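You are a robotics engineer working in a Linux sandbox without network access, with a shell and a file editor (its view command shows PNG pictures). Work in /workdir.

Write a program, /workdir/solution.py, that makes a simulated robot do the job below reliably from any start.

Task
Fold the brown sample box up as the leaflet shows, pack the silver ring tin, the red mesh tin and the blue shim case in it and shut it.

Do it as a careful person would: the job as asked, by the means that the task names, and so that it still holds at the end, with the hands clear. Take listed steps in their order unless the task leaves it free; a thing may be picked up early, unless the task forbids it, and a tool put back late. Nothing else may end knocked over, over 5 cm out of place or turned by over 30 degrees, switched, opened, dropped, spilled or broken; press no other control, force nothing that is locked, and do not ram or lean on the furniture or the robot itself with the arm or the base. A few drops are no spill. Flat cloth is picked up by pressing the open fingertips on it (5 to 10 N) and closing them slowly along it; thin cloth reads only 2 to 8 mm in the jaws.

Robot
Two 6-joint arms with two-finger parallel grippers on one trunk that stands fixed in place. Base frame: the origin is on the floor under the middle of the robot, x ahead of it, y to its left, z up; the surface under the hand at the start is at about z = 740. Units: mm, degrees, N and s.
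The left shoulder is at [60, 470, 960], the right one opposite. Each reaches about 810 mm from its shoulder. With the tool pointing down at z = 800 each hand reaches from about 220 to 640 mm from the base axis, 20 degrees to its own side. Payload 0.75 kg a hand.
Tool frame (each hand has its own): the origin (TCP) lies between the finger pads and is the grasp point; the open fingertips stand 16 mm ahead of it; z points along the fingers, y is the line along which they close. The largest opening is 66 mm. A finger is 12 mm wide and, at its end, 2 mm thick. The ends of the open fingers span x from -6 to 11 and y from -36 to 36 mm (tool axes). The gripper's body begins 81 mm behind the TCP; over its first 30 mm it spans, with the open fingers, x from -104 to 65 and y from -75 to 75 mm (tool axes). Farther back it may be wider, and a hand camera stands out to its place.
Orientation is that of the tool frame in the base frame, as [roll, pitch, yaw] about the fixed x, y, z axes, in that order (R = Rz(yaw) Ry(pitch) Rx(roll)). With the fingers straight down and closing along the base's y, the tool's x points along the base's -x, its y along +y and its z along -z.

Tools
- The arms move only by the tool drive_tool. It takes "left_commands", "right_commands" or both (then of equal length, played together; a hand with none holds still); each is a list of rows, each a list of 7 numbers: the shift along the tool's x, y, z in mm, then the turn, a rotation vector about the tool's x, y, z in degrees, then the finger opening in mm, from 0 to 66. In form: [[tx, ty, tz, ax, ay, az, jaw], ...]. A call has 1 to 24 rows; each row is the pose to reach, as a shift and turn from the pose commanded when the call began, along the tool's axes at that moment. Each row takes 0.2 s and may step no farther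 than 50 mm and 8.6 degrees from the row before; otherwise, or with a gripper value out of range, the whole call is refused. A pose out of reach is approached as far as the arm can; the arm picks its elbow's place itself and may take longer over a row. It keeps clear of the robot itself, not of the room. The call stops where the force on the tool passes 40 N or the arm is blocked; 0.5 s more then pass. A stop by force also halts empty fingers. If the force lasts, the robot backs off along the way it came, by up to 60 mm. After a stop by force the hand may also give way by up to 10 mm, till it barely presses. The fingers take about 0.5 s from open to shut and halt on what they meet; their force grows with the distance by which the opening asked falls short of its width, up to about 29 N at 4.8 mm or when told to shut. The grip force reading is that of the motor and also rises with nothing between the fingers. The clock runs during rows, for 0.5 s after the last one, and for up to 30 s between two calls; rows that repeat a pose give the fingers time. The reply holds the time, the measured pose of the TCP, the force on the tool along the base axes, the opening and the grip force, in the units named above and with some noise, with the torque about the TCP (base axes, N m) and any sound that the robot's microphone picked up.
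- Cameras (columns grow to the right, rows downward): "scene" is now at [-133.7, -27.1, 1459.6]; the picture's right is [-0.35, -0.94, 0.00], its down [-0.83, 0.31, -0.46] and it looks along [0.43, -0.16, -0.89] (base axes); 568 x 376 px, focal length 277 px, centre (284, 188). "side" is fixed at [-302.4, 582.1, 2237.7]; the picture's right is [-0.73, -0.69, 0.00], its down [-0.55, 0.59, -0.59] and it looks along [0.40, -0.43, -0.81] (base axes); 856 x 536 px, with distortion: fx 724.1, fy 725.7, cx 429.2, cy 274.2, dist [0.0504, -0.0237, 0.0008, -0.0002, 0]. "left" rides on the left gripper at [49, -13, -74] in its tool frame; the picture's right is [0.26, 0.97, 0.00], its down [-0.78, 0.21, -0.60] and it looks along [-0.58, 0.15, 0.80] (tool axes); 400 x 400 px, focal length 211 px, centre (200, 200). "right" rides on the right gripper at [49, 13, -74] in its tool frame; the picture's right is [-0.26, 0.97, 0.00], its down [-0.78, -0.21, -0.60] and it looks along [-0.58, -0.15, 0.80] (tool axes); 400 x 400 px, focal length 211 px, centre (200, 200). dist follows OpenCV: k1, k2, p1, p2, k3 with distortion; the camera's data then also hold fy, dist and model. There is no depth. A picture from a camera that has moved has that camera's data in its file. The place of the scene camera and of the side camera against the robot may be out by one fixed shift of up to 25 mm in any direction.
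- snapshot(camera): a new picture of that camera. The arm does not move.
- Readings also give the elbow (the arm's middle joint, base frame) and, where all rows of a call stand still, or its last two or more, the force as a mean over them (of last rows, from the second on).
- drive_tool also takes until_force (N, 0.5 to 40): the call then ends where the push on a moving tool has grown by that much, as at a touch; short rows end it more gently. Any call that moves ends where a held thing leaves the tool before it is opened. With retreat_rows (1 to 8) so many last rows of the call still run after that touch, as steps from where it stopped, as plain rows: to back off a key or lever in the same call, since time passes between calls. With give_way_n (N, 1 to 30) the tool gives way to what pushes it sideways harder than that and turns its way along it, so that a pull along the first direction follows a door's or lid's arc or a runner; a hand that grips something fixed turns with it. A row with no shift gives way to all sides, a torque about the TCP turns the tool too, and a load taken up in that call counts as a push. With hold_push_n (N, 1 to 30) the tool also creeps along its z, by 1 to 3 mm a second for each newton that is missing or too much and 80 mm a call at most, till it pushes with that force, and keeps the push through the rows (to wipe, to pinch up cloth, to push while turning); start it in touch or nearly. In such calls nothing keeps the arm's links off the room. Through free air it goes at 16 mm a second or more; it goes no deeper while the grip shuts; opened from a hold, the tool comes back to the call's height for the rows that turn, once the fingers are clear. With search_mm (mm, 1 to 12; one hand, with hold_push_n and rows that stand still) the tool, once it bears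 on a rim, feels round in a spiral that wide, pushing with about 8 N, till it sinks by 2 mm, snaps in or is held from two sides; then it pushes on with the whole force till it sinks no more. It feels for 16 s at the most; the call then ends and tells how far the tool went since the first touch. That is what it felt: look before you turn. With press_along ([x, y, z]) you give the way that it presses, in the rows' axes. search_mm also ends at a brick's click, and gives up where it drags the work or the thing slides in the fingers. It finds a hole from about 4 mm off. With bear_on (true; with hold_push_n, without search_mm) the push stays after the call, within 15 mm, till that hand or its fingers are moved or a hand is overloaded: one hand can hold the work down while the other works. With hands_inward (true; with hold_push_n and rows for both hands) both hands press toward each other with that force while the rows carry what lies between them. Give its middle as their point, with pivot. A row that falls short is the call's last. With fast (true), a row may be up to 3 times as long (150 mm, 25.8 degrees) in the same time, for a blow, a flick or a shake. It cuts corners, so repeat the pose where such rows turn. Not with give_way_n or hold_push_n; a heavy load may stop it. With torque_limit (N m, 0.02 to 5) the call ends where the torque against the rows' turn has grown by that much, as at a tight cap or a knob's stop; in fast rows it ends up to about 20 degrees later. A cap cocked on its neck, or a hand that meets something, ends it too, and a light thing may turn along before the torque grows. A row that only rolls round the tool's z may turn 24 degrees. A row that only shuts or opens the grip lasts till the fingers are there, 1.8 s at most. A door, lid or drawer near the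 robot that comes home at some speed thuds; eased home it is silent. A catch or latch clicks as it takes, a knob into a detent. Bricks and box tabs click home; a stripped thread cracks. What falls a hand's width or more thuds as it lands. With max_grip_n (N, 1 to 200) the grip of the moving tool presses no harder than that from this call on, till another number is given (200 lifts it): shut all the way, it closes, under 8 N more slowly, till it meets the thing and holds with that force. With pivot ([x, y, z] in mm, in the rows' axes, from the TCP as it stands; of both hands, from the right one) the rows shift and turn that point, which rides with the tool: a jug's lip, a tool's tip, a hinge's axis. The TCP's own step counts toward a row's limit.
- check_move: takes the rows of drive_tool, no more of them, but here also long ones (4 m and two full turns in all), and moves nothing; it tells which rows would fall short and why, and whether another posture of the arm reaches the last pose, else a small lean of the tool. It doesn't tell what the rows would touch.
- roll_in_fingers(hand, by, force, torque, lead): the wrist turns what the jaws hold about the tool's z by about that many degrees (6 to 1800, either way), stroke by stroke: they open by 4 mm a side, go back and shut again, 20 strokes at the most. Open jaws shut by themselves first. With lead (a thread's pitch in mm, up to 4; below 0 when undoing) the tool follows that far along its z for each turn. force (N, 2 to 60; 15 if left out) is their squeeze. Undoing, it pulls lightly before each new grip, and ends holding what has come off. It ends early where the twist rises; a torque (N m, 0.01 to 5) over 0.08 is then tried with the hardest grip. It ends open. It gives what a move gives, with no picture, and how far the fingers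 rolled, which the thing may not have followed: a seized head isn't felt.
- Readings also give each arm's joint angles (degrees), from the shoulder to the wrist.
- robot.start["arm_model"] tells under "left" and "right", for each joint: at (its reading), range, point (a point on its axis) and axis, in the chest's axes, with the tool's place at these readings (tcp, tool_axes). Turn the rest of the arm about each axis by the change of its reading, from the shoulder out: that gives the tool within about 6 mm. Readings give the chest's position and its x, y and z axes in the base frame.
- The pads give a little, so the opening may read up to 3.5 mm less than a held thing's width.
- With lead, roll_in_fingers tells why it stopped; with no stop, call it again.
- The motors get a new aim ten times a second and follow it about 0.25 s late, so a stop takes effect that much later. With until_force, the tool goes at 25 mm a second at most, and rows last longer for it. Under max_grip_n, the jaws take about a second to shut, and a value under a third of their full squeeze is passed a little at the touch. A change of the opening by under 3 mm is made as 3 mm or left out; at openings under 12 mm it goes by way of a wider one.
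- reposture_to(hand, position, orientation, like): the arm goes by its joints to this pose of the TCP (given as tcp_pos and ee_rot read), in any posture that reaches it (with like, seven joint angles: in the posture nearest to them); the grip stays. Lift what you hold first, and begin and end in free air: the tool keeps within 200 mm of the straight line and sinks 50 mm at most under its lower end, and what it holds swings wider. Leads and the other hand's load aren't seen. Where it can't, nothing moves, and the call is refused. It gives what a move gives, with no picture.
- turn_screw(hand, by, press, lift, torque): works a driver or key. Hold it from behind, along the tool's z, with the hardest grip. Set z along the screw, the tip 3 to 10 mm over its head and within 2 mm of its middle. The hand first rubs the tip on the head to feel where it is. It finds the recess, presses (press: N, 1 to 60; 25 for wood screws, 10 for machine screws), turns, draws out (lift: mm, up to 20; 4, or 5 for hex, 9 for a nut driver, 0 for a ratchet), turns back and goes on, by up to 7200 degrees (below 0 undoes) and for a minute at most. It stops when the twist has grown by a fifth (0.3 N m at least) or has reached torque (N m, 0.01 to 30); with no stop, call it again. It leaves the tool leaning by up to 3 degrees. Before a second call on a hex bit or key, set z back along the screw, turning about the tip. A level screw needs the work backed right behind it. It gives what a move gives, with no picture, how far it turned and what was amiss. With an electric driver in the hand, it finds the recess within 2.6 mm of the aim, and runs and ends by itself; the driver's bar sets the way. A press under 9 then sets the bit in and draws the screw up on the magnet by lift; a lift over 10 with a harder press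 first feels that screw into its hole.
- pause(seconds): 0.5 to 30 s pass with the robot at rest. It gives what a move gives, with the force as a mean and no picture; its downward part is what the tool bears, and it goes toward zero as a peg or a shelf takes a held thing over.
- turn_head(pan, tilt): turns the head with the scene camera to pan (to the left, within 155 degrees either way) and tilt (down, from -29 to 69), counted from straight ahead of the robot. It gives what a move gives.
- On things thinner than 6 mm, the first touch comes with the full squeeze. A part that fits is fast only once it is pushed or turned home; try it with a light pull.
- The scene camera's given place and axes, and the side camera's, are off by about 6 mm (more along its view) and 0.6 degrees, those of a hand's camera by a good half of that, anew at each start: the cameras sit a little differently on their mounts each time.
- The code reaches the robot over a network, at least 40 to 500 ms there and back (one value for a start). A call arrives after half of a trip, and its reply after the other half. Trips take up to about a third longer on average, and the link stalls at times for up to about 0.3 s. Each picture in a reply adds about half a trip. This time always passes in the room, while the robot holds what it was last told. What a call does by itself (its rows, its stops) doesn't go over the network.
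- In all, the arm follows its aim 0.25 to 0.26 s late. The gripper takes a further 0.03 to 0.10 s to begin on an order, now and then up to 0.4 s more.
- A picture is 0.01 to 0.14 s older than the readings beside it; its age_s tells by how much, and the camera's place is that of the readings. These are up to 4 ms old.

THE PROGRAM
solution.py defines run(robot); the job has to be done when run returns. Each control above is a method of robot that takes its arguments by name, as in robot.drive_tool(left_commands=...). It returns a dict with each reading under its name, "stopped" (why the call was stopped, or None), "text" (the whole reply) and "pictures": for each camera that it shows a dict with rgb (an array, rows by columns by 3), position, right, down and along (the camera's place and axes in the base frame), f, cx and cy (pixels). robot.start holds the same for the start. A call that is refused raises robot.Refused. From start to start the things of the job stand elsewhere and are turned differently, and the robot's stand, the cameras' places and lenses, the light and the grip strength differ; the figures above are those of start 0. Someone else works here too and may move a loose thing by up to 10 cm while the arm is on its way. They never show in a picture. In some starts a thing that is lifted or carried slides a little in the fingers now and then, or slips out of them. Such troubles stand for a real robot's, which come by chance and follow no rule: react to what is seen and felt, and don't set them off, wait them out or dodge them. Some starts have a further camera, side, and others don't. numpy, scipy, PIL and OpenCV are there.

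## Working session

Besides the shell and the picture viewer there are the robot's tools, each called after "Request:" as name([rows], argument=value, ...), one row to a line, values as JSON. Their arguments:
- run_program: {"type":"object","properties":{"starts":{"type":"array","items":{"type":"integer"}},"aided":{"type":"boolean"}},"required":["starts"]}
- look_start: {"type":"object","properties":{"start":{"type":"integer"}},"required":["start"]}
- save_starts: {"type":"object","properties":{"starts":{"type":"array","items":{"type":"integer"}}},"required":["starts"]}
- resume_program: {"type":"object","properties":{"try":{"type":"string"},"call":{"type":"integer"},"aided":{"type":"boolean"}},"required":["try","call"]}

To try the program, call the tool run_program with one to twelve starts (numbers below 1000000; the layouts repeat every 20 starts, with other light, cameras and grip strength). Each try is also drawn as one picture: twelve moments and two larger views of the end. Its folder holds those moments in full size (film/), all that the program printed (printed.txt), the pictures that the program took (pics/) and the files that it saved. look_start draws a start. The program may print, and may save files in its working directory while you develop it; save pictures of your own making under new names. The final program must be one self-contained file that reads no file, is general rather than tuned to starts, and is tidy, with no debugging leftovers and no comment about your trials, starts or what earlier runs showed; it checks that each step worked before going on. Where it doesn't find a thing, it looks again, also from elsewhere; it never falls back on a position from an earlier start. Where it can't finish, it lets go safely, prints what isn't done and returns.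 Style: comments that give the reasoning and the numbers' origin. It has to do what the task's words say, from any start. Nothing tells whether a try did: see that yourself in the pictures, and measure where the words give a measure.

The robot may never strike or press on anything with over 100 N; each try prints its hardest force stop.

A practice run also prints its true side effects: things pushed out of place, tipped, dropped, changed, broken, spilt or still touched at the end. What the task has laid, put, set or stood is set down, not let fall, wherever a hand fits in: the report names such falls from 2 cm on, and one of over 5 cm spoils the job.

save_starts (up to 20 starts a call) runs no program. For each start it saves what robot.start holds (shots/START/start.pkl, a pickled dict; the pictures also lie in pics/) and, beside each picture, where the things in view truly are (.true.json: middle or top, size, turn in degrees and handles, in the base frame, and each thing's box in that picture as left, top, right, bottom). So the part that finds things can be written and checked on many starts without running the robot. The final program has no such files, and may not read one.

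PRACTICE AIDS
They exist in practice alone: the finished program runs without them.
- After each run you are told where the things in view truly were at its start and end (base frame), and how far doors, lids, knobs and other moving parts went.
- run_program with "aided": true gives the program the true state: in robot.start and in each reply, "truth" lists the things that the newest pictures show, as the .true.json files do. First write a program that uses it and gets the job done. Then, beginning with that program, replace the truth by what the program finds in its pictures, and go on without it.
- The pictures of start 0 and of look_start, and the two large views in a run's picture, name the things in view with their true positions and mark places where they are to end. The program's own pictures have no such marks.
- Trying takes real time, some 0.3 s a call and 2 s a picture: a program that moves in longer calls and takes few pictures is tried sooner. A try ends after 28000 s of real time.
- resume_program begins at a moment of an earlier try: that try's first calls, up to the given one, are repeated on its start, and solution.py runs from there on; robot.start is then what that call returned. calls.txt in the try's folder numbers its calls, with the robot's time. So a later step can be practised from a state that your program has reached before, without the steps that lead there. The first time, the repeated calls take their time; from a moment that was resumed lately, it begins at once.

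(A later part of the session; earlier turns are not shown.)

```bash
cd /workdir && cat dev/harness.py; for r in runs/06[2-8]_*; do [ -f $r/log.txt ] || continue; echo "== $r"; grep -nE "^.{0,12}(low|pinched|eased|free|pressing|pressed) |click" $r/log.txt | awk 'NR<=14' | cut -c1-230 | tail -9; done 2>/dev/null | tail -90
```

```text
"""dev harness: logs calls, saves pictures with beliefs and truth, checkpoints"""
import sys,os,pickle,time,traceback,builtins
sys.path.insert(0,'/workdir/dev')
import numpy as np, sol
from sol import *
np.set_printoptions(precision=1,suppress=True,linewidth=220)
NAMES={'left side':'left side','right side':'right side','left front ear':'left front ear','right front ear':'right front ear','left back ear':'left back ear','right back ear':'right back ear','front wall':'front','wall top':'top','inner wall':'inner','back wall':'back','lid':'lid','left lid wing':'left wing','right lid wing':'right wing','tuck flap':'flap','lid flap':'flap','flap':'flap'}
S={}
def note(*a):
    a=[round(float(x),2) if isinstance(x,(float,np.floating)) else x for x in a]
    builtins.print(f"[{S['P'].n}]" if 'P' in S else '',*a,file=open('log.txt','a'))
sol.note=note
class Proxy:
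    def __init__(s,robot,n=0,T=None):
        s.r=robot;s.n=n;s.start=robot.start;s.Refused=robot.Refused;s.T=T or {};s.age={};s.eat(robot.start);s.last=robot.start;s.tag=''
    def eat(s,r):
        for t in r.get('truth',[]) or []: k=t['name'].replace('brown sample box ','');k=NAMES.get(k,k);s.T[k]=t;s.age[k]=s.n
    def __getattr__(s,name):
        f=getattr(s.r,name)
        def call(**kw):
            r=f(**kw);s.n+=1;s.eat(r)
            if name=='snapshot':
                j=S['job'];c=kw['camera'];arm={'left':j.left,'right':j.right}.get(c)
                pickle.dump(dict(cam=c,shot=r['pictures'][c],camera=arm and arm.camera(),read=arm and arm.read,opening=arm and arm.opening,hands=[a.true_pose() for a in j.rig.arms],box=j.box,T=s.T,age=s.age,n=s.n,tag=sys._getframe(2).f_code.co_name+'<'+sys._getframe(3).f_code.co_name),open(f'snap{s.n:04d}.pkl','wb'))
            else:
                if 'left_tcp_pos' in r: s.last=r
                extra=[l[:150] for l in r.get('text','').split('\n') if l and not l.startswith(('time_s','left_','right_','chest','head pan','left joints','right joints','truth','stops so'))]
                if extra and name!='check_move': note('  !!',name,extra)
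                j=S.get('job')
                if j: pickle.dump((s.n,name,[(a.joints,a.going,a.trim,a.commanded,a.aim) for a in j.rig.arms],{k:v for k,v in r.items() if k not in('text','pictures','truth')},s.T),open('calls.pkl','ab'))
            return r
        return call
def truth_angles(): return {k:t['now'] for k,t in S['P'].T.items() if 'now' in t}
def ang():
    P=S['P'];b=P.T.get('brown sample box')
    if not b: return ''
    short=lambda n:''.join(w[0] for w in n.split()) if ' ' in n else n
    return f"T{[int(c) for c in b['centre']]} {b['yaw']+90:.0f} t{b['tilt']} "+' '.join(f"{short(k)}={t['now']:.0f}"+('' if P.age.get(k)==P.n else '?') for k,t in sorted(P.T.items()) if 'now' in t and abs(t['now'])>1.5)
def show(arm,*tag):
    j=S['job'];R=turn(Z,j.box.yaw);p=arm.true_pose()
    note(*tag,arm.name[0],'tip',j.box.local(p.tip()),'err',(p.tip()-arm.aim.but(jaw=arm.opening).tip())@R,'F',vec(*j.rig.reply[arm.name+'_wrist_force'])@R,'jaw',arm.opening,ang())
sol.show=show;sol.ang=ang;sol.truth_angles=truth_angles;sol.S=S
def save(name):
    j=S['job'];P=S['P'];r=j.rig.robot;j.rig.robot=None;unchunk(j)
    pickle.dump((j,P.n,P.T),open(f'state_{name}.pkl','wb'));j.rig.robot=r;note('=== saved',name,'call',P.n,'t',P.last['time_s'],ang())
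def play(robot,stages,state=None,at=None):
    if state:
        j,n,T=pickle.load(open(state,'rb'))
        j.rig.__dict__.setdefault('clicks',0)
        if at:
            f=open(f'/workdir/runs/{at[0]}/calls.pkl','rb')
            while True:
                n,_,arms,reply,T=pickle.load(f)
                if n==at[1]: break
            for a,v in zip(j.rig.arms,arms): a.joints,a.going,a.trim,a.commanded,a.aim=v
            j.rig.take(reply)
        P=S['P']=Proxy(robot,n,T);j.rig.robot=P
    else:
        P=S['P']=Proxy(robot);j=Job(P)
    S['job']=j
    try:
        for st in stages:
            if callable(st): st(j);save(st.__name__.strip('<>'))
            else: eval('j.'+st+('' if '(' in st else '()'),{**vars(sol),'j':j});save(''.join(c for c in st if c.isalnum() or c=='_'))
    except Exception: note(traceback.format_exc()[-900:]);note(ang())
sol.debug=lambda *a:None
sol.save=save
def chunked(j,n=2,names=(),finger=0,minlen=12):
    """play long single-arm paths n rows at a time, logging"""
    rig=j.rig;old=type(rig).play
    def play(paths,**o):
        L=max(map(len,paths.values()))
        if L<minlen or sys._getframe(1).f_code.co_name=='travel': return old(rig,paths,**o)
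        for k in range(0,L,n):
            old(rig,{a:p[k:k+n] or p[-1:] for a,p in paths.items()},**o)
            t=truth_angles()
            for a in paths: note(k,a.name[0],[t.get(m) for m in names],j.box.local(a.true_pose().tip(finger)),'aim',j.box.local(a.aim.tip(finger)),a.aim.force@turn(Z,j.box.yaw),'F',vec(*rig.reply[a.name+'_wrist_force'])@turn(Z,j.box.yaw),a.opening)
    rig.play=play
def unchunk(j): j.rig.__dict__.pop('play',None)
def whole(robot,first=0,last=99,state=None,cheat=False,tries=4,at=None,extra=()):
    """steps first..last (inclusive) with retries; state_sNN.pkl is saved after step NN"""
    S['cheat']=cheat
    def stage(k):
        def f(j):
            name,step,*args=j.steps()[k];note('######',k,name);j.persist(step,*args,tries=tries)
        f.__name__=f's{k:02d}';return f
    play(robot,[stage(k) for k in range(first,min(last,17)+1)]+list(extra),state,at)
def more_views(slants=(30,)):
    """data collection: extra views after each measure / in-place gauge"""
    old=Job.gauge
    def gauge(j,picture,ranges):
        f=sys._getframe(1);arm=f.f_locals['arm'];before=j.box;old(j,picture,ranges)
        if f.f_code.co_name=='measure': t,d=j.box.point(f.f_locals['u'],f.f_locals['v'],20),f.f_locals['distance'];sl=slants
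        elif 'top' in ranges: t,d,sl=j.box.point(-120,-50,20),180,(0,)+tuple(slants)
        else: return
        n0=S['P'].n;ns=[]
        for s in sl:
            try: j.look_from(arm,t,d,s);ns.append(S['P'].n)
            except Trouble as e: note('extra view',e)
        pickle.dump((n0,ns,before,ranges,truth_angles()),open('gauges.pkl','ab'))
    Job.gauge=gauge
def slips(plan):
    """emulate slips: plan = list of (fraction of the level way, or None) per carry"""
    old=Rig.play;plan=list(plan)
    def play(rig,paths,resumes=5,**o):
        if sys._getframe(1).f_code.co_name=='carry' and plan:
            f=plan.pop(0)
            if f is not None:
                (arm,path),=paths.items();k=max(1,int(f*len(path)));j=S['job']
                old(rig,{arm:path[:k]});old(rig,{arm:[path[k-1].but(jaw=min(66,arm.opening+12))]*3});old(rig,{arm:[path[k-1]]*3})
                note('SLIP at',j.box.local(arm.true_pose().tip()),[(t['centre'],t.get('tilt')) for n,t in S['P'].T.items() if n in [i.name for i in j.items]])
                raise Stopped('slip')
        return old(rig,paths,resumes,**o)
    Rig.play=play
182:[306] pressed r tip [-63.2 -41.6  58. ] err [ 0.3  0.4 -1. ] F [ 0.2 -0.1 -3.9] jaw 0.0 T[440, -92, 741] 20 t0 front=89 inner=88 lbe=82 lfe=90 ls=89 rbe=87 rfe=90 rs=89 top=91
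194:[329] released l tip [195.7 124.7  25.3] err [ 0.1  0.3 -1.3] F [-2.6 -6.7 -6.4] jaw 50.3 T[318, -230, 742] 50 t0 back=88? front=89 inner=90 lbe=82 lfe=90 ls=89 lid=-2 rbe=87? rfe=90 rs=89 top=90
== runs/063_start16
53:[111] released r tip [ -14.4 -103.1   70.8] err [ 0.6 -0.4 -1.5] F [ 5.9  3.8 -5. ] jaw 39.9 T[402, -55, 741] -2 t0 rbe=-18 rfe=-18 rs=88
70:[135] released l tip [-15.3 102.8  69.2] err [-0.3  0.1 -3.1] F [ 5.8 -5.9 -5.8] jaw 39.0 T[403, -56, 741] -2 t0 lbe=-18 lfe=-18 ls=88 rbe=-18 rfe=-18 rs=88
== runs/063_start17
158:[270] released r tip [-104.5  -43.2   80.9] err [-1.5 -1.2 -4.1] F [ 6.3  1.6 -3.2] jaw 29.4 T[449, -39, 741] 21 t0 front=27 inner=5 lbe=83 lfe=84 ls=76 rbe=83 rfe=82 rs=86 top=55
176:[293] low r tip [-57.7 -43.1   6.3] err [ 0.8 -1.1 -0.7] F [ 2.3 -0.2  8.2] jaw 26.6 T[448, -40, 741] 21 t0 front=90 inner=58 lbe=83 lfe=90 ls=90 rbe=83 rfe=90 rs=90 top=97
177:[294] pinched 20.2 r tip [-66.9 -43.1   6.1] err [-1.4 -1.1 -0.9] F [ 2.4  1.  17.2] jaw 8.6 T[448, -40, 741] 21 t0 front=90 inner=107 lbe=83 lfe=90 ls=89 rbe=83 rfe=90 rs=90 top=74
178:[295] eased 20.5 r tip [-67.1 -43.1   6.1] err [-1.6 -1.1 -0.9] F [4.9 1.8 8.5] jaw 8.6 T[448, -40, 741] 21 t0 front=90 inner=105 lbe=83 lfe=90 ls=89 rbe=83 rfe=90 rs=90 top=75
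179:[296] free r tip [-67.  -41.8  55.4] err [-1.5  0.2 -3.6] F [ 0.9 -0.6 -4.5] jaw 23.4 T[448, -40, 741] 21 t0 front=89 inner=100 lbe=83 lfe=90 ls=89 rbe=83 rfe=90 rs=90 top=79
180:[297]   !! drive_tool ['heard: click, click']
181:[297] pressing r tip [-63.5 -42.   45.1] err [-0.   0.  -1.9] F [ 7.6  2.7 26.8] jaw 0.0 T[448, -40, 741] 21 t0 front=89 inner=88 lbe=83 lfe=90 ls=89 rbe=83 rfe=90 rs=90 top=91
182:[298] pressing r tip [-63.5 -42.1  44.7] err [-0.  -0.1 -2.3] F [ 6.9  2.5 26.5] jaw 0.0 T[447, -40, 741] 21 t0 front=89 inner=84 lbe=83 lfe=90 ls=90 rbe=83 rfe=90 rs=90 top=94
183:[299] pressed r tip [-65.7 -42.9  54.6] err [-2.2 -0.9 -4.4] F [-0.4 -0.2 -4.6] jaw 0.0 T[447, -41, 741] 21 t0 front=89 inner=84 lbe=83 lfe=90 ls=90 rbe=83 rfe=90 rs=90 top=95
== runs/063_start18
56:[124] released r tip [ -15.  -101.6   70.6] err [-0.   1.  -1.7] F [ 5.4  3.1 -5.7] jaw 39.8 T[399, -56, 741] 1 t0 rbe=-13 rfe=-13 rs=87
73:[149] released l tip [-15.1 102.3  70. ] err [-0.1 -0.3 -2.3] F [ 3.6 -5.1 -5.5] jaw 39.3 T[398, -59, 741] 1 t0 lbe=-15 lfe=-15 ls=87 rbe=-13 rfe=-13 rs=87
== runs/063_start19
157:[266] released r tip [-103.1  -42.8   82.4] err [-0.1 -0.8 -2.6] F [ 9.   2.7 -2.9] jaw 29.7 T[443, -40, 741] 22 t0 front=28 inner=5 lbe=83 lfe=82 ls=81 rbe=87 rfe=82 rs=85 top=54
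174:[286] low r tip [-57.7 -43.5   5.8] err [ 0.8 -1.5 -1.2] F [5.1 0.6 9.1] jaw 26.7 T[441, -40, 741] 22 t0 front=90 inner=58 lbe=83 lfe=90 ls=90 rbe=87 rfe=90 rs=90 top=98
175:[287] pinched 25.0 r tip [-66.3 -43.6   5.4] err [-0.8 -1.6 -1.6] F [ 1.1  0.9 17.8] jaw 8.2 T[441, -40, 741] 22 t0 front=90 inner=108 lbe=83 lfe=90 ls=90 rbe=87 rfe=90 rs=90 top=72
176:[288]   !! drive_tool ['heard: click, click']
177:[288] eased 13.0 r tip [-66.6 -43.6   4.6] err [-1.1 -1.6 -2.4] F [5.9 2.7 6.1] jaw 8.6 T[441, -40, 741] 22 t0 front=90 inner=100 lbe=83 lfe=90 ls=90 rbe=87 rfe=90 rs=90 top=80
178:[289] free r tip [-66.8 -42.   56.6] err [-1.3  0.  -2.4] F [-0.5 -0.4 -4.5] jaw 23.8 T[441, -41, 741] 22 t0 front=89 inner=98 lbe=83 lfe=90 ls=90 rbe=87 rfe=90 rs=90 top=81
179:[290] pressing r tip [-63.9 -41.2  44.8] err [-0.4  0.8 -2.2] F [-1.7  1.  25.9] jaw 0.0 T[441, -41, 741] 22 t0 front=89 inner=84 lbe=83 lfe=90 ls=90 rbe=87 rfe=90 rs=90 top=95
180:[291] pressing r tip [-64.  -41.3  44.8] err [-0.5  0.7 -2.2] F [-0.5  0.7 26.9] jaw 0.0 T[441, -41, 741] 22 t0 front=89 inner=84 lbe=83 lfe=90 ls=90 rbe=87 rfe=90 rs=90 top=95
181:[292] pressed r tip [-62.4 -41.4  58.5] err [ 1.1  0.6 -0.5] F [ 4.8  1.  -4. ] jaw 0.0 T[441, -41, 741] 22 t0 front=89 inner=84 lbe=83 lfe=90 ls=90 rbe=87 rfe=90 rs=90 top=95
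== runs/063_start23
166:[274] low r tip [-59.8 -42.6   4.2] err [-1.3 -0.6 -2.8] F [-3.1 -1.6 11.9] jaw 25.0 T[444, -46, 741] 18 t0 front=88 inner=63 lbe=82 lfe=90 ls=90 rbe=87 rfe=90 rs=90 top=95
167:[275] pinched 16.5 r tip [-68.  -42.9   4.3] err [-2.5 -0.9 -2.7] F [ 8.9  3.  17.1] jaw 8.6 T[444, -46, 741] 18 t0 front=90 inner=106 lbe=82 lfe=90 ls=90 rbe=87 rfe=90 rs=90 top=74
168:[276] eased 13.6 r tip [-68.1 -42.9   4.2] err [-2.6 -0.9 -2.8] F [0.6 0.4 6. ] jaw 8.8 T[444, -46, 741] 18 t0 front=90 inner=105 lbe=82 lfe=90 ls=90 rbe=87 rfe=90 rs=90 top=75
169:[277] free r tip [-67.  -40.2  56.1] err [-1.5  1.8 -2.9] F [-0.2  1.2 -4.1] jaw 23.7 T[444, -46, 741] 18 t0 front=90 inner=101 lbe=82 lfe=90 ls=90 rbe=87 rfe=90 rs=90 top=78
170:[278]   !! drive_tool ['heard: click, click']
171:[278] pressing r tip [-64.7 -39.3  46.5] err [-1.2  2.7 -0.5] F [ 1.1  1.5 28.6] jaw 0.0 T[444, -46, 741] 18 t0 front=89 inner=84 lbe=82 lfe=90 ls=90 rbe=87 rfe=90 rs=90 top=95
172:[279] pressing r tip [-64.8 -39.3  46.4] err [-1.3  2.7 -0.6] F [ 1.1  1.4 29.8] jaw 0.0 T[444, -46, 741] 18 t0 front=89 inner=84 lbe=82 lfe=90 ls=90 rbe=87 rfe=90 rs=90 top=95
173:[280] pressed r tip [-65.1 -40.4  57.4] err [-1.6  1.6 -1.6] F [ 3.5  1.6 -3.8] jaw 0.0 T[444, -46, 741] 18 t0 front=89 inner=84 lbe=82 lfe=90 ls=90 rbe=87 rfe=90 rs=90 top=95
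186:[305] released l tip [196.3 124.7  25.2] err [ 0.6  0.2 -1.5] F [-2.8 -6.7 -5.4] jaw 50.2 T[313, -186, 741] 49 t0 back=87? front=90 inner=87 lbe=82 lfe=90 ls=90 rbe=87 rfe=90 rs=90 top=93
== runs/064_start19
== runs/065_start19
== runs/066_start35
173:[301] low r tip [-58.5 -41.9   3.9] err [-0.   0.1 -3.1] F [3.8 1.6 7.4] jaw 26.2 T[444, -66, 741] 22 t0 front=88 inner=64 lbe=81 lfe=90 ls=90 rbe=85 rfe=90 rs=90 top=95
174:[302] pinched 33.5 r tip [-66.2 -42.4   4.2] err [-0.7 -0.4 -2.8] F [ 8.9  3.5 16.6] jaw 8.2 T[444, -66, 741] 22 t0 front=90 inner=110 lbe=81 lfe=90 ls=89 rbe=85 rfe=90 rs=88 top=70
175:[303] eased 14.7 r tip [-66.5 -42.3   4.2] err [-1.  -0.3 -2.8] F [3.4 1.  5.2] jaw 8.8 T[444, -66, 741] 22 t0 front=90 inner=108 lbe=81 lfe=90 ls=89 rbe=85 rfe=90 rs=88 top=73
176:[304] free r tip [-66.5 -39.9  54.8] err [-1.   2.1 -4.2] F [ 4.1  2.7 -3.9] jaw 23.8 T[444, -66, 741] 22 t0 front=90 inner=101 lbe=81 lfe=90 ls=89 rbe=85 rfe=90 rs=88 top=78
177:[305]   !! drive_tool ['heard: click, click']
178:[305] pressing r tip [-64.9 -39.6  45.9] err [-1.4  2.4 -1.1] F [ 3.6  1.2 31.3] jaw 0.0 T[443, -66, 741] 22 t0 front=90 inner=85 lbe=81 lfe=90 ls=90 rbe=85 rfe=90 rs=90 top=94
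179:[306] pressing r tip [-65.2 -39.8  45.9] err [-1.7  2.2 -1.1] F [ 3.5  1.5 33. ] jaw 0.0 T[443, -66, 741] 22 t0 front=89 inner=84 lbe=81 lfe=90 ls=90 rbe=85 rfe=90 rs=90 top=95
180:[307] pressed r tip [-65.8 -40.1  53.9] err [-2.3  1.9 -5.1] F [ 0.4 -0.1 -4.9] jaw 0.0 T[443, -66, 741] 22 t0 front=89 inner=84 lbe=81 lfe=90 ls=90 rbe=85 rfe=90 rs=90 top=95
192:[332] released l tip [196.7 125.6  21.4] err [ 0.8  1.6 -3.1] F [-2.4 -8.  -3.7] jaw 50.0 T[317, -203, 743] 50 t1 front=89 inner=88 lbe=81 lfe=90 ls=90 lid=6 rbe=85? rfe=90 rs=90 top=92
== runs/066_start36
159:[274] released r tip [-103.2  -43.3   83.8] err [-0.2 -1.3 -1.2] F [ 9.   3.2 -3.5] jaw 29.5 T[446, -41, 741] 22 t0 front=25 lbe=82 lfe=85 ls=87 rbe=83 rfe=82 rs=86 top=54
175:[295] low r tip [-56.7 -42.8   7.1] err [ 1.8 -0.8  0.1] F [4.6 1.7 7.4] jaw 26.9 T[444, -42, 741] 22 t0 front=90 inner=58 lbe=82 lfe=90 ls=90 rbe=83 rfe=90 rs=90 top=98
176:[296] pinched 32.8 r tip [-64.6 -42.9   6.6] err [ 0.9 -0.9 -0.4] F [11.1  2.7 15.2] jaw 8.2 T[444, -42, 741] 22 t0 front=90 inner=110 lbe=82 lfe=90 ls=90 rbe=83 rfe=90 rs=90 top=70
177:[297] eased 13.1 r tip [-64.8 -42.9   6.2] err [ 0.7 -0.9 -0.8] F [6.5 1.7 4. ] jaw 8.6 T[444, -42, 741] 22 t0 front=90 inner=106 lbe=82 lfe=90 ls=90 rbe=83 rfe=90 rs=90 top=75
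178:[298] free r tip [-67.  -42.9  56.3] err [-1.5 -0.9 -2.7] F [-0.2  0.4 -4.5] jaw 23.8 T[444, -42, 741] 22 t0 front=90 inner=101 lbe=82 lfe=90 ls=89 rbe=83 rfe=90 rs=90 top=78
179:[299]   !! drive_tool ['heard: click, click']
180:[299] pressing r tip [-63.6 -41.5  46.8] err [-0.1  0.5 -0.2] F [-3.  -1.1 26.8] jaw 0.0 T[444, -42, 741] 22 t0 front=89 inner=88 lbe=82 lfe=90 ls=89 rbe=83 rfe=90 rs=90 top=90
181:[300] pressing r tip [-63.7 -41.4  46.6] err [-0.2  0.6 -0.4] F [-1.5 -0.6 27.5] jaw 0.0 T[444, -42, 741] 22 t0 front=89 inner=86 lbe=82 lfe=90 ls=89 rbe=83 rfe=90 rs=90 top=93
182:[301] pressed r tip [-64.7 -42.   57.6] err [-1.2  0.  -1.4] F [-0.7 -0.3 -4.5] jaw 0.0 T[444, -42, 741] 22 t0 front=89 inner=86 lbe=82 lfe=90 ls=90 rbe=83 rfe=90 rs=90 top=93
== runs/066_start38
161:[286] released r tip [-103.1  -43.8   84.4] err [-0.1 -1.8 -0.6] F [ 7.4  2.5 -3.9] jaw 29.6 T[446, -48, 741] 22 t0 front=27 inner=5 lbe=83 lfe=84 ls=81 rbe=84 rfe=84 rs=87 top=54
178:[310] low r tip [-59.9 -41.9   4.3] err [-1.4  0.1 -2.7] F [1.9 1.6 8. ] jaw 27.7 T[445, -49, 741] 22 t0 front=90 inner=58 lbe=83 lfe=90 ls=90 rbe=84 rfe=90 rs=90 top=98
179:[311] pinched 19.4 r tip [-69.2 -42.1   4. ] err [-3.7 -0.1 -3. ] F [ 6.9  3.4 16.4] jaw 8.7 T[445, -49, 741] 22 t0 front=90 inner=107 lbe=83 lfe=90 ls=90 rbe=84 rfe=90 rs=90 top=73
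180:[312] eased 11.6 r tip [-69.6 -42.    3.9] err [-4.1  0.  -3.1] F [-0.   0.2  5.1] jaw 8.7 T[445, -49, 741] 22 t0 front=90 inner=105 lbe=83 lfe=90 ls=90 rbe=83 rfe=90 rs=90 top=75
181:[313] free r tip [-68.  -39.5  55.8] err [-2.5  2.5 -3.2] F [-1.  -0.5 -4.3] jaw 23.9 T[445, -49, 741] 22 t0 front=90 inner=101 lbe=83 lfe=90 ls=90 rbe=83 rfe=90 rs=90 top=78
182:[314]   !! drive_tool ['heard: click, click']
183:[314] pressing r tip [-65.3 -39.   44.2] err [-1.8  3.  -2.8] F [-0.5  1.2 26.3] jaw 0.0 T[444, -49, 741] 22 t0 front=89 inner=84 lbe=83 lfe=90 ls=90 rbe=83 rfe=90 rs=90 top=95
184:[315] pressing r tip [-65.5 -39.1  44.2] err [-2.   2.9 -2.8] F [ 1.1  1.6 27.3] jaw 0.0 T[444, -49, 741] 22 t0 front=89 inner=84 lbe=83 lfe=90 ls=90 rbe=83 rfe=90 rs=90 top=95
185:[316] pressed r tip [-65.6 -39.6  56. ] err [-2.1  2.4 -3. ] F [-0.8 -0.3 -4.3] jaw 0.0 T[444, -50, 741] 22 t0 front=89 inner=84 lbe=83 lfe=90 ls=90 rbe=83 rfe=90 rs=90 top=95
== runs/068_start41
158:[264] released r tip [-102.4  -42.9   84.2] err [ 0.6 -0.9 -0.8] F [ 8.5  3.7 -3.3] jaw 29.8 T[442, -52, 741] 18 t0 front=24 inner=6 lbe=84 lfe=84 ls=84 rbe=86 rfe=84 rs=87 top=54
175:[284] low r tip [-62.  -41.6   6.9] err [-3.5  0.4 -0.1] F [-5.6 -3.1 10.5] jaw 24.3 T[439, -53, 741] 18 t0 front=88 inner=64 lbe=84 lfe=90 ls=90 rbe=86 rfe=90 rs=90 top=94
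176:[285] pinched 20.6 r tip [-70.  -42.1   7.4] err [-4.5 -0.1  0.4] F [ 7.3  3.5 16. ] jaw 8.3 T[439, -53, 741] 18 t0 front=90 inner=108 lbe=84 lfe=90 ls=89 rbe=86 rfe=90 rs=90 top=73
177:[286] eased 12.6 r tip [-70.4 -41.9   6.5] err [-4.9  0.1 -0.5] F [0.2 0.5 1.9] jaw 8.6 T[439, -53, 741] 18 t0 front=90 inner=101 lbe=84 lfe=90 ls=89 rbe=86 rfe=90 rs=90 top=79
178:[287]   !! drive_tool ['heard: click, click']
179:[287] free r tip [-67.2 -41.   59.6] err [-1.7  1.   0.6] F [-0.5 -2.  -4.3] jaw 23.7 T[439, -53, 741] 18 t0 front=89 inner=98 lbe=84 lfe=90 ls=89 rbe=86 rfe=90 rs=90 top=81
180:[288] pressing r tip [-66.3 -40.7  45.5] err [-2.8  1.3 -1.5] F [-0.   2.3 23.5] jaw 0.0 T[439, -53, 741] 18 t0 front=89 inner=88 lbe=84 lfe=90 ls=89 rbe=86 rfe=90 rs=90 top=91
181:[289] pressing r tip [-66.4 -40.9  45.2] err [-2.9  1.1 -1.8] F [ 2.4  1.9 23.9] jaw 0.0 T[439, -53, 741] 18 t0 front=89 inner=86 lbe=84 lfe=90 ls=90 rbe=86 rfe=90 rs=90 top=94
182:[290] pressed r tip [-65.6 -41.3  60.6] err [-2.1  0.7  1.6] F [-1.7 -0.5 -4.4] jaw 0.0 T[439, -53, 741] 18 t0 front=89 inner=85 lbe=84 lfe=90 ls=90 rbe=86 rfe=90 rs=90 top=94
== runs/068_start44
166:[280] low r tip [-60.8 -39.5  10.3] err [-2.3  2.5  3.3] F [-1.6 -0.7 16.7] jaw 25.2 T[438, -50, 741] 23 t0 front=91 inner=56 lbe=83 lfe=90 ls=92 rbe=83 rfe=90 rs=91 top=99
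167:[281] pinched 17.9 r tip [-68.3 -39.7  10.1] err [-2.8  2.3  3.1] F [-4.  -0.3 25.3] jaw 10.1 T[438, -50, 741] 23 t0 front=90 inner=107 lbe=83 lfe=90 ls=89 rbe=83 rfe=90 rs=91 top=70
168:[282] eased 11.3 r tip [-68.8 -39.5   8.6] err [-3.3  2.5  1.6] F [ 0.9  0.6 11.8] jaw 10.1 T[438, -50, 741] 23 t0 front=90 inner=108 lbe=83 lfe=90 ls=89 rbe=83 rfe=90 rs=91 top=70
169:[283] free r tip [-66.5 -39.9  56.3] err [-1.   2.1 -2.7] F [ 0.4 -0.1 -5. ] jaw 24.1 T[438, -50, 741] 23 t0 front=90 inner=108 lbe=83 lfe=90 ls=89 rbe=83 rfe=90 rs=91 top=70
170:[284] pressing r tip [-63.  -41.7  42.7] err [ 0.5  0.3 -4.3] F [11.1  2.8 22.3] jaw 0.0 T[437, -50, 741] 23 t0 front=90 inner=107 lbe=83 lfe=90 ls=89 rbe=83 rfe=90 rs=91 top=70
171:[285] pressing r tip [-62.9 -42.   41.9] err [ 0.6 -0.  -5.1] F [10.   3.2 23.1] jaw 0.0 T[437, -50, 741] 23 t0 front=90 inner=107 lbe=83 lfe=90 ls=89 rbe=83 rfe=90 rs=91 top=70
172:[286] pressed r tip [-63.5 -41.6  55.9] err [ 0.   0.4 -3.1] F [ 1.6  0.1 -4.3] jaw 0.0 T[436, -50, 741] 22 t0 front=90 inner=107 lbe=83 lfe=90 ls=89 rbe=83 rfe=90 rs=91 top=70
183:[309] low r tip [-63.1 -43.    3.5] err [-4.6 -1.  -3.5] F [-2.9 -2.5  9.2] jaw 26.6 T[438, -47, 741] 24 t0 front=88 inner=85 lbe=83 lfe=89 ls=88 rbe=82 rfe=89 rs=88 top=77
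184:[310] pinched 28.7 r tip [-68.7 -42.9   4. ] err [-3.2 -0.9 -3. ] F [ 7.9  1.5 18.2] jaw 8.4 T[437, -47, 741] 24 t0 front=90 inner=110 lbe=83 lfe=90 ls=88 rbe=82 rfe=90 rs=88 top=71
```

```bash
cd /workdir && sed -n 1,60p src/30_box.py; for r in runs/066_start35 runs/068_start41 runs/068_start44; do echo "== $r"; awk '/###### 10/,/###### 13/' $r/log.txt | grep -E "under|pinned|folded|homed|held|released|flap [0-9-]|wing [0-9-]" | sed -e 's/front=.*lbe=[0-9?]*//' -e 's/lfe=[0-9?]*//; s/rbe=.*rs=[0-9?]*//; s/top=.*//' | cut -c1-200; done
```

```text
# ---------------------------------------------------------------- the box

CARD = 3.0          # the card's thickness
TABLE = 740.0       # the height of the bench's top


def across(half):
    """Whole outline of a panel that is symmetric about the box's long axis."""
    return half + [(u, -v) for u, v in reversed(half)]


def die_line():
    """The flat blank: u runs from the base's middle toward the lid, v to the left (mm,
    measured in rectified pictures). name: (parent, a point of the hinge, the way the
    panel leaves it, outline)."""
    panels = {
        "base": (None, (0, 0), (1, 0), across([(69.2, 91.5), (-69, 91.5)])),
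        "front": ("base", (-69, 0), (-1, 0), across([(-69, 92.7), (-112, 92.7)])),
        "top": ("front", (-112, 0), (-1, 0), across([(-112, 88.7), (-118.7, 88.3)])),
        "inner": ("top", (-118.7, 0), (-1, 0),
                  across([(-118.7, 88.3), (-159, 85.6), (-159, 67), (-162, 65), (-162, 35), (-159, 33)])),
        "back": ("base", (69.2, 0), (1, 0), across([(112.3, 91), (69.2, 91)])),
        "lid": ("back", (112.3, 0), (1, 0), across([(240.1, 86.8), (112.3, 86.8)])),
        "flap": ("lid", (240.1, 0), (1, 0), across([(275.1, 70.3), (240.1, 82.5)]))}
    for name, s in (("left", 1), ("right", -1)):
        for part, parent, hinge, way, outline in (
                ("side", "base", (0, 91.5), (0, 1), [(65.7, 91.5), (65.7, 134.2), (-65.7, 134.2), (-65.7, 91.5)]),
                ("front ear", f"{name} side", (-65.7, 113.5), (-1, 0),
                 [(-65.7, 95), (-65.7, 132.3), (-100.8, 132.3), (-120.8, 122.3), (-120.8, 95)]),
                ("back ear", f"{name} side", (65.7, 113.5), (1, 0),
                 [(116.5, 94.5), (116.5, 122.5), (97, 132.3), (65.7, 132.3), (65.7, 94.5)]),
                ("wing", "lid", (185, 87), (0, 1),
                 [(233.2, 87), (220.4, 121.7), (157.9, 121.7), (142.1, 113.6), (130.5, 105.4),
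                  (123.1, 97.1), (119.8, 87)])):
            panels[f"{name} {part}"] = (parent, (hinge[0], hinge[1] * s), (way[0], way[1] * s),
                                        [(u, v * s) for u, v in outline[::s]])
    return {name: Panel(*data) for name, data in panels.items()}


class Panel:
    """One stiff panel, in flat coordinates on the card's middle plane."""

    def __init__(self, parent, hinge, way, outline):
        self.parent, self.hinge, self.way = parent, vec(*hinge, 0), vec(*way, 0)
        self.axis = np.cross(self.way, Z)       # a positive turn lifts the panel
        self.corners = np.array([(u, v, 0.0) for u, v in outline])
        self.width = ((self.corners - self.hinge) @ self.way).max()
        points, tangents = [], []
        for a, b in zip(self.corners, np.roll(self.corners, -1, 0)):
            length = np.linalg.norm(b - a)
            if length > 8:
                places = np.linspace(3, length - 3, 1 + int((length - 6) / 5))
                points += [a + (b - a) * d / length for d in places]
                tangents += [(b - a) / length] * len(places)
        self.rim, self.tangent = np.array(points), np.array(tangents)
        self.outward = np.cross(self.tangent, Z)
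        low, high = self.corners.min(0), self.corners.max(0)
        inside = [(u, v, 0) for u in np.arange(low[0], high[0], 7) for v in np.arange(low[1], high[1], 7)
                  if cv2.pointPolygonTest(np.float32(outline), (u, v), False) > 0]
        self.grid = np.array([*inside, *self.rim, *self.corners])
== runs/066_start35
[337] left wing 0 0 36 -1
[341] under l tip [185.7  84.9  25.7] err [0.7 0.4 0.6] F [1.9 6.9 3.3] jaw 66.0 T[317, -203, 741] 50 t0 back=9   ls=90 lid=6  
[343] pinned l tip [186.7  85.2  22.1] err [ 1.7  0.7 -3.1] F [-0.   3.3 -1.2] jaw 66.0 T[324, -202, 765] 51 t16 back=10   ls=90 lw=19 lid=6  
[345] folded l tip [185.9  51.   24.8] err [ 0.9 -0.   0.2] F [1.6 7.3 8.4] jaw 40.0 T[324, -202, 765] 51 t16 back=10   ls=90 lw=153 lid=6  
[345] homed l tip [185.9  51.   24.8] err [ 0.9 -0.   0.2] F [1.6 7.3 8.4] jaw 40.0 T[324, -202, 765] 51 t16 back=10   ls=90 lw=153 lid=6  
[346] held l tip [185.8  50.3  24. ] err [ 0.8 -0.7 -0.6] F [0.4 5.  6.8] jaw 40.0 T[324, -202, 765] 51 t16 back=10   ls=90 lw=156 lid=6  
[347] released l tip [186.5  90.3  62. ] err [ 1.5  0.1 -2. ] F [-3.4 -7.1 -5.4] jaw 40.0 T[324, -202, 765] 51 t16 back=10   ls=90 lw=93 lid=6  
[351] flap 30 -12 42 1
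[355] under l tip [238.5  36.4  25.4] err [-0.7  1.8 -3. ] F [  0.9 -10.   -2.3] jaw 66.0 T[321, -205, 741] 52 t0 back=10   ls=90? lw=93 lid=6  
[357] pinned l tip [239.   37.1  24.9] err [-0.2  2.5 -3.4] F [-0.1 -7.5 -3.6] jaw 66.0 T[325, -205, 765] 53 t16 back=10 flap=22   ls=90 lw=93 lid=6  
[358] folded l tip [211.3  37.3  38.1] err [-10.7   4.5   0.7] F [ 3.7 -9.2 -0.7] jaw 40.0 T[325, -205, 765] 53 t16 back=10 flap=124   ls=90 lw=93 lid=6  
[358] homed l tip [211.3  37.3  38.1] err [-10.7   4.5   0.7] F [ 3.7 -9.2 -0.7] jaw 40.0 T[325, -205, 765] 53 t16 back=10 flap=124   ls=90 lw=93 lid=6  
[359] held l tip [211.1  37.3  38.2] err [-10.8   4.5   0.8] F [ 4.3 -6.7 -2. ] jaw 40.2 T[325, -205, 765] 53 t16 back=10 flap=124   ls=90 lw=93 lid=6  
[360] released l tip [252.8  34.2  56.5] err [ 0.5  1.4 -3.6] F [  0.4 -11.1  -6.3] jaw 40.0 T[325, -205, 765] 53 t16 back=10 flap=68   ls=90 lw=93 lid=6  
[374] right wing 0 0 42 -1
[378] under r tip [185.4 -85.3  29.3] err [0.4 0.5 0.6] F [-8.8 -3.5  2.9] jaw 65.8 T[317, -49, 741] 11 t0 back=11 flap=66   ls=90 lw=93 lid=7  
[380] pinned r tip [184.5 -85.4  24.2] err [-0.5  0.4 -4.5] F [-3.6 -2.2 -0.2] jaw 66.0 T[317, -45, 767] 11 t18 back=12 flap=66   ls=90 lw=93 lid=6  rw=15 
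[382] folded r tip [184.7 -52.9  25. ] err [-0.3 -0.5 -1.2] F [-8.5 -5.9  8.2] jaw 39.8 T[317, -45, 767] 11 t18 back=12 flap=66   ls=90 lw=93 lid=6  rw=155 
[382] homed r tip [184.7 -52.9  25. ] err [-0.3 -0.5 -1.2] F [-8.5 -5.9  8.2] jaw 39.8 T[317, -45, 767] 11 t18 back=12 flap=66   ls=90 lw=93 lid=6  rw=155 
[383] held r tip [184.8 -52.1  23.9] err [-0.2  0.3 -2.3] F [-4.6 -5.2  6.5] jaw 40.0 T[317, -45, 767] 11 t18 back=12 flap=66   ls=90 lw=93 lid=6  rw=160 
[384] released r tip [183.  -91.3  60.3] err [-2.   0.2 -5.2] F [ 9.6  2.6 -5.1] jaw 40.0 T[317, -45, 767] 11 t18 back=12 flap=66   ls=90 lw=93 lid=6  rw=95 
== runs/068_start41
[321] left wing 0 0 36 -1
[325] under l tip [184.6  84.4  25.2] err [-0.4 -0.1  0.1] F [2.1 7.7 3.3] jaw 65.6 T[307, -186, 741] 49 t0 back=14   ls=90 lid=-2  
[327] pinned l tip [187.8  84.2  21.7] err [ 2.8 -0.3 -3.5] F [ 1.8  3.4 -0.7] jaw 65.9 T[311, -184, 758] 49 t14 back=14   ls=90 lw=21  
[329] folded l tip [187.1  50.8  24.6] err [ 2.1 -0.3  0. ] F [2.  6.8 8.8] jaw 39.4 T[311, -184, 758] 49 t14 back=14   ls=90 lw=155  
[329] homed l tip [187.1  50.8  24.6] err [ 2.1 -0.3  0. ] F [2.  6.8 8.8] jaw 39.4 T[311, -184, 758] 49 t14 back=14   ls=90 lw=155  
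[330] held l tip [187.   50.3  23.6] err [ 2.  -0.7 -1. ] F [1.5 6.  5.8] jaw 40.0 T[311, -184, 758] 49 t14 back=14   ls=90 lw=158  
[331] released l tip [186.5  90.3  63.1] err [ 1.5  0.  -0.8] F [-2.3 -7.  -5. ] jaw 40.0 T[311, -184, 758] 49 t14 back=14   ls=90 lw=94  
[335] flap 30 -12 42 1
[339] under l tip [238.8  32.8  32. ] err [-0.3 -1.8  3.7] F [-1.1  4.3 -2.7] jaw 65.9 T[309, -186, 741] 49 t0 back=15   ls=90? lw=94  
[341] pinned l tip [238.6  32.4  33.1] err [-0.5 -2.2  4.8] F [ 0.1 -0.2 -4.3] jaw 65.9 T[311, -186, 759] 50 t15 back=15 flap=32   ls=90 lw=94  
[342] folded l tip [209.5  36.1  41.9] err [-12.4   3.3   4.5] F [  3.9 -10.8  -1.2] jaw 40.0 T[311, -186, 759] 50 t15 back=15 flap=121   ls=90 lw=94  
[342] homed l tip [209.5  36.1  41.9] err [-12.4   3.3   4.5] F [  3.9 -10.8  -1.2] jaw 40.0 T[311, -186, 759] 50 t15 back=15 flap=121   ls=90 lw=94  
[343] held l tip [209.4  36.   41.9] err [-12.5   3.2   4.5] F [  4.2 -10.3  -1.2] jaw 40.3 T[311, -186, 759] 50 t15 back=15 flap=122   ls=90 lw=94  
[344] released l tip [251.5  32.9  57.7] err [-0.9  0.2 -2.4] F [-0.7  0.3 -4.7] jaw 40.3 T[311, -186, 759] 50 t15 back=15 flap=66   ls=90 lw=94  
[359] right wing 0 0 42 -1
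[363] under r tip [184.8 -84.7  28.6] err [-0.2  1.1 -0.1] F [-13.3  -3.9   3.7] jaw 65.9 T[304, -14, 741] 11 t0 back=16 flap=65   ls=90 lw=94  
[365] pinned r tip [184.6 -87.3  23.8] err [-0.4 -1.6 -4.9] F [-8.2 -2.4 -0.3] jaw 65.9 T[306, -11, 761] 10 t16 back=16 flap=65   ls=90 lw=94  rw=16 
[367] folded r tip [185.6 -52.4  25.2] err [ 0.6 -0.  -1. ] F [-11.1  -6.8   7. ] jaw 39.4 T[306, -11, 761] 10 t16 back=16 flap=65   ls=90 lw=94  rw=158 
[367] homed r tip [185.6 -52.4  25.2] err [ 0.6 -0.  -1. ] F [-11.1  -6.8   7. ] jaw 39.4 T[306, -11, 761] 10 t16 back=16 flap=65   ls=90 lw=94  rw=158 
[368] held r tip [185.4 -51.5  24. ] err [ 0.4  0.9 -2.1] F [-6.3 -4.8  4.9] jaw 39.7 T[305, -11, 761] 10 t16 back=16 flap=65   ls=90 lw=94  rw=161 
[369] released r tip [184.1 -91.8  62.9] err [-0.9 -0.3 -2.7] F [12.2  4.1 -4.5] jaw 39.7 T[305, -11, 761] 10 t16 back=16 flap=65   ls=90 lw=94  rw=96 
== runs/068_start44
[346] left wing 0 0 36 -1
[351] under l tip [185.8  84.7  24.4] err [ 0.8  0.2 -0.8] F [ 0.   1.5 -4.4] jaw 66.1 T[309, -186, 741] 49 t0 back=12   ls=90 lid=-2  
[353] pinned l tip [188.6  82.5  26.4] err [ 3.6 -2.   1.3] F [ 0.4  0.  -3.7] jaw 66.1 T[313, -185, 757] 49 t13 back=13   ls=90 lw=29  
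[355] folded l tip [187.2  50.8  23.7] err [ 2.2 -0.3 -0.9] F [2.1 7.4 6.7] jaw 39.2 T[313, -185, 757] 49 t13 back=13   ls=90 lw=155  
[355] homed l tip [187.2  50.8  23.7] err [ 2.2 -0.3 -0.9] F [2.1 7.4 6.7] jaw 39.2 T[313, -185, 757] 49 t13 back=13   ls=90 lw=155  
[356] held l tip [187.1  50.3  22.5] err [ 2.1 -0.8 -2. ] F [1.4 4.5 5.9] jaw 39.2 T[313, -185, 757] 49 t13 back=13   ls=90 lw=157  
[357] released l tip [185.6  92.1  60.7] err [ 0.6  1.8 -3.3] F [-3.3 -8.4 -5.3] jaw 39.5 T[313, -185, 757] 49 t13 back=13   ls=90 lw=94  
[361] flap 30 -12 42 1
[365] under l tip [239.3  35.2  26.9] err [ 0.2  0.6 -1.4] F [ 0.3  2.7 -4.3] jaw 65.5 T[311, -186, 741] 49 t0 back=13   ls=90? lw=94  
[367] pinned l tip [238.6  34.3  29.2] err [-0.6 -0.3  0.9] F [ 0.9 -1.2 -4.4] jaw 66.1 T[313, -188, 758] 50 t14 back=14 flap=29   ls=90 lw=94  
[368] folded l tip [208.4  37.   40.3] err [-13.5   4.3   2.9] F [ 2.7 -6.5 -0.9] jaw 39.9 T[313, -188, 758] 50 t14 back=14 flap=120   ls=90 lw=94  
[368] homed l tip [208.4  37.   40.3] err [-13.5   4.3   2.9] F [ 2.7 -6.5 -0.9] jaw 39.9 T[313, -188, 758] 50 t14 back=14 flap=120   ls=90 lw=94  
[369] held l tip [208.4  37.   40.4] err [-13.5   4.3   3. ] F [ 3.  -5.5 -1.8] jaw 39.9 T[313, -188, 758] 50 t14 back=14 flap=120   ls=90 lw=94  
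[370] released l tip [252.6  34.2  57.4] err [ 0.3  1.4 -2.7] F [ 0.2 -3.6 -4.1] jaw 39.5 T[313, -188, 758] 50 t14 back=14 flap=66   ls=90 lw=94  
[385] right wing 0 0 42 -1
[389] under r tip [185.5 -86.   28.7] err [ 0.5 -0.2 -0. ] F [-1.7 -0.8  2.7] jaw 65.8 T[307, -14, 741] 11 t0 back=14 flap=65   ls=90 lw=94  
[391] pinned r tip [182.9 -86.6  22.4] err [-2.1 -0.9 -6.3] F [ 0.5 -0.4  0.3] jaw 66.1 T[307, -11, 759] 10 t15 back=14 flap=65   ls=90 lw=94  rw=16 
[393] folded r tip [183.  -50.8  25.4] err [-2.   1.6 -0.8] F [-11.1  -6.4   7. ] jaw 39.9 T[307, -11, 759] 10 t15 back=14 flap=65   ls=90 lw=94  rw=155 
[393] homed r tip [183.  -50.8  25.4] err [-2.   1.6 -0.8] F [-11.1  -6.4   7. ] jaw 39.9 T[307, -11, 759] 10 t15 back=14 flap=65   ls=90 lw=94  rw=155 
[394] held r tip [183.  -50.2  24.5] err [-2.   2.2 -1.7] F [-6.9 -5.3  4.6] jaw 40.2 T[307, -11, 759] 10 t15 back=14 flap=65   ls=90 lw=94  rw=159 
[395] released r tip [184.  -91.5  62.6] err [-1.  0. -3.] F [12.1  4.  -4.5] jaw 40.2 T[307, -11, 759] 10 t15 back=14 flap=65   ls=90 lw=94  rw=95 
```

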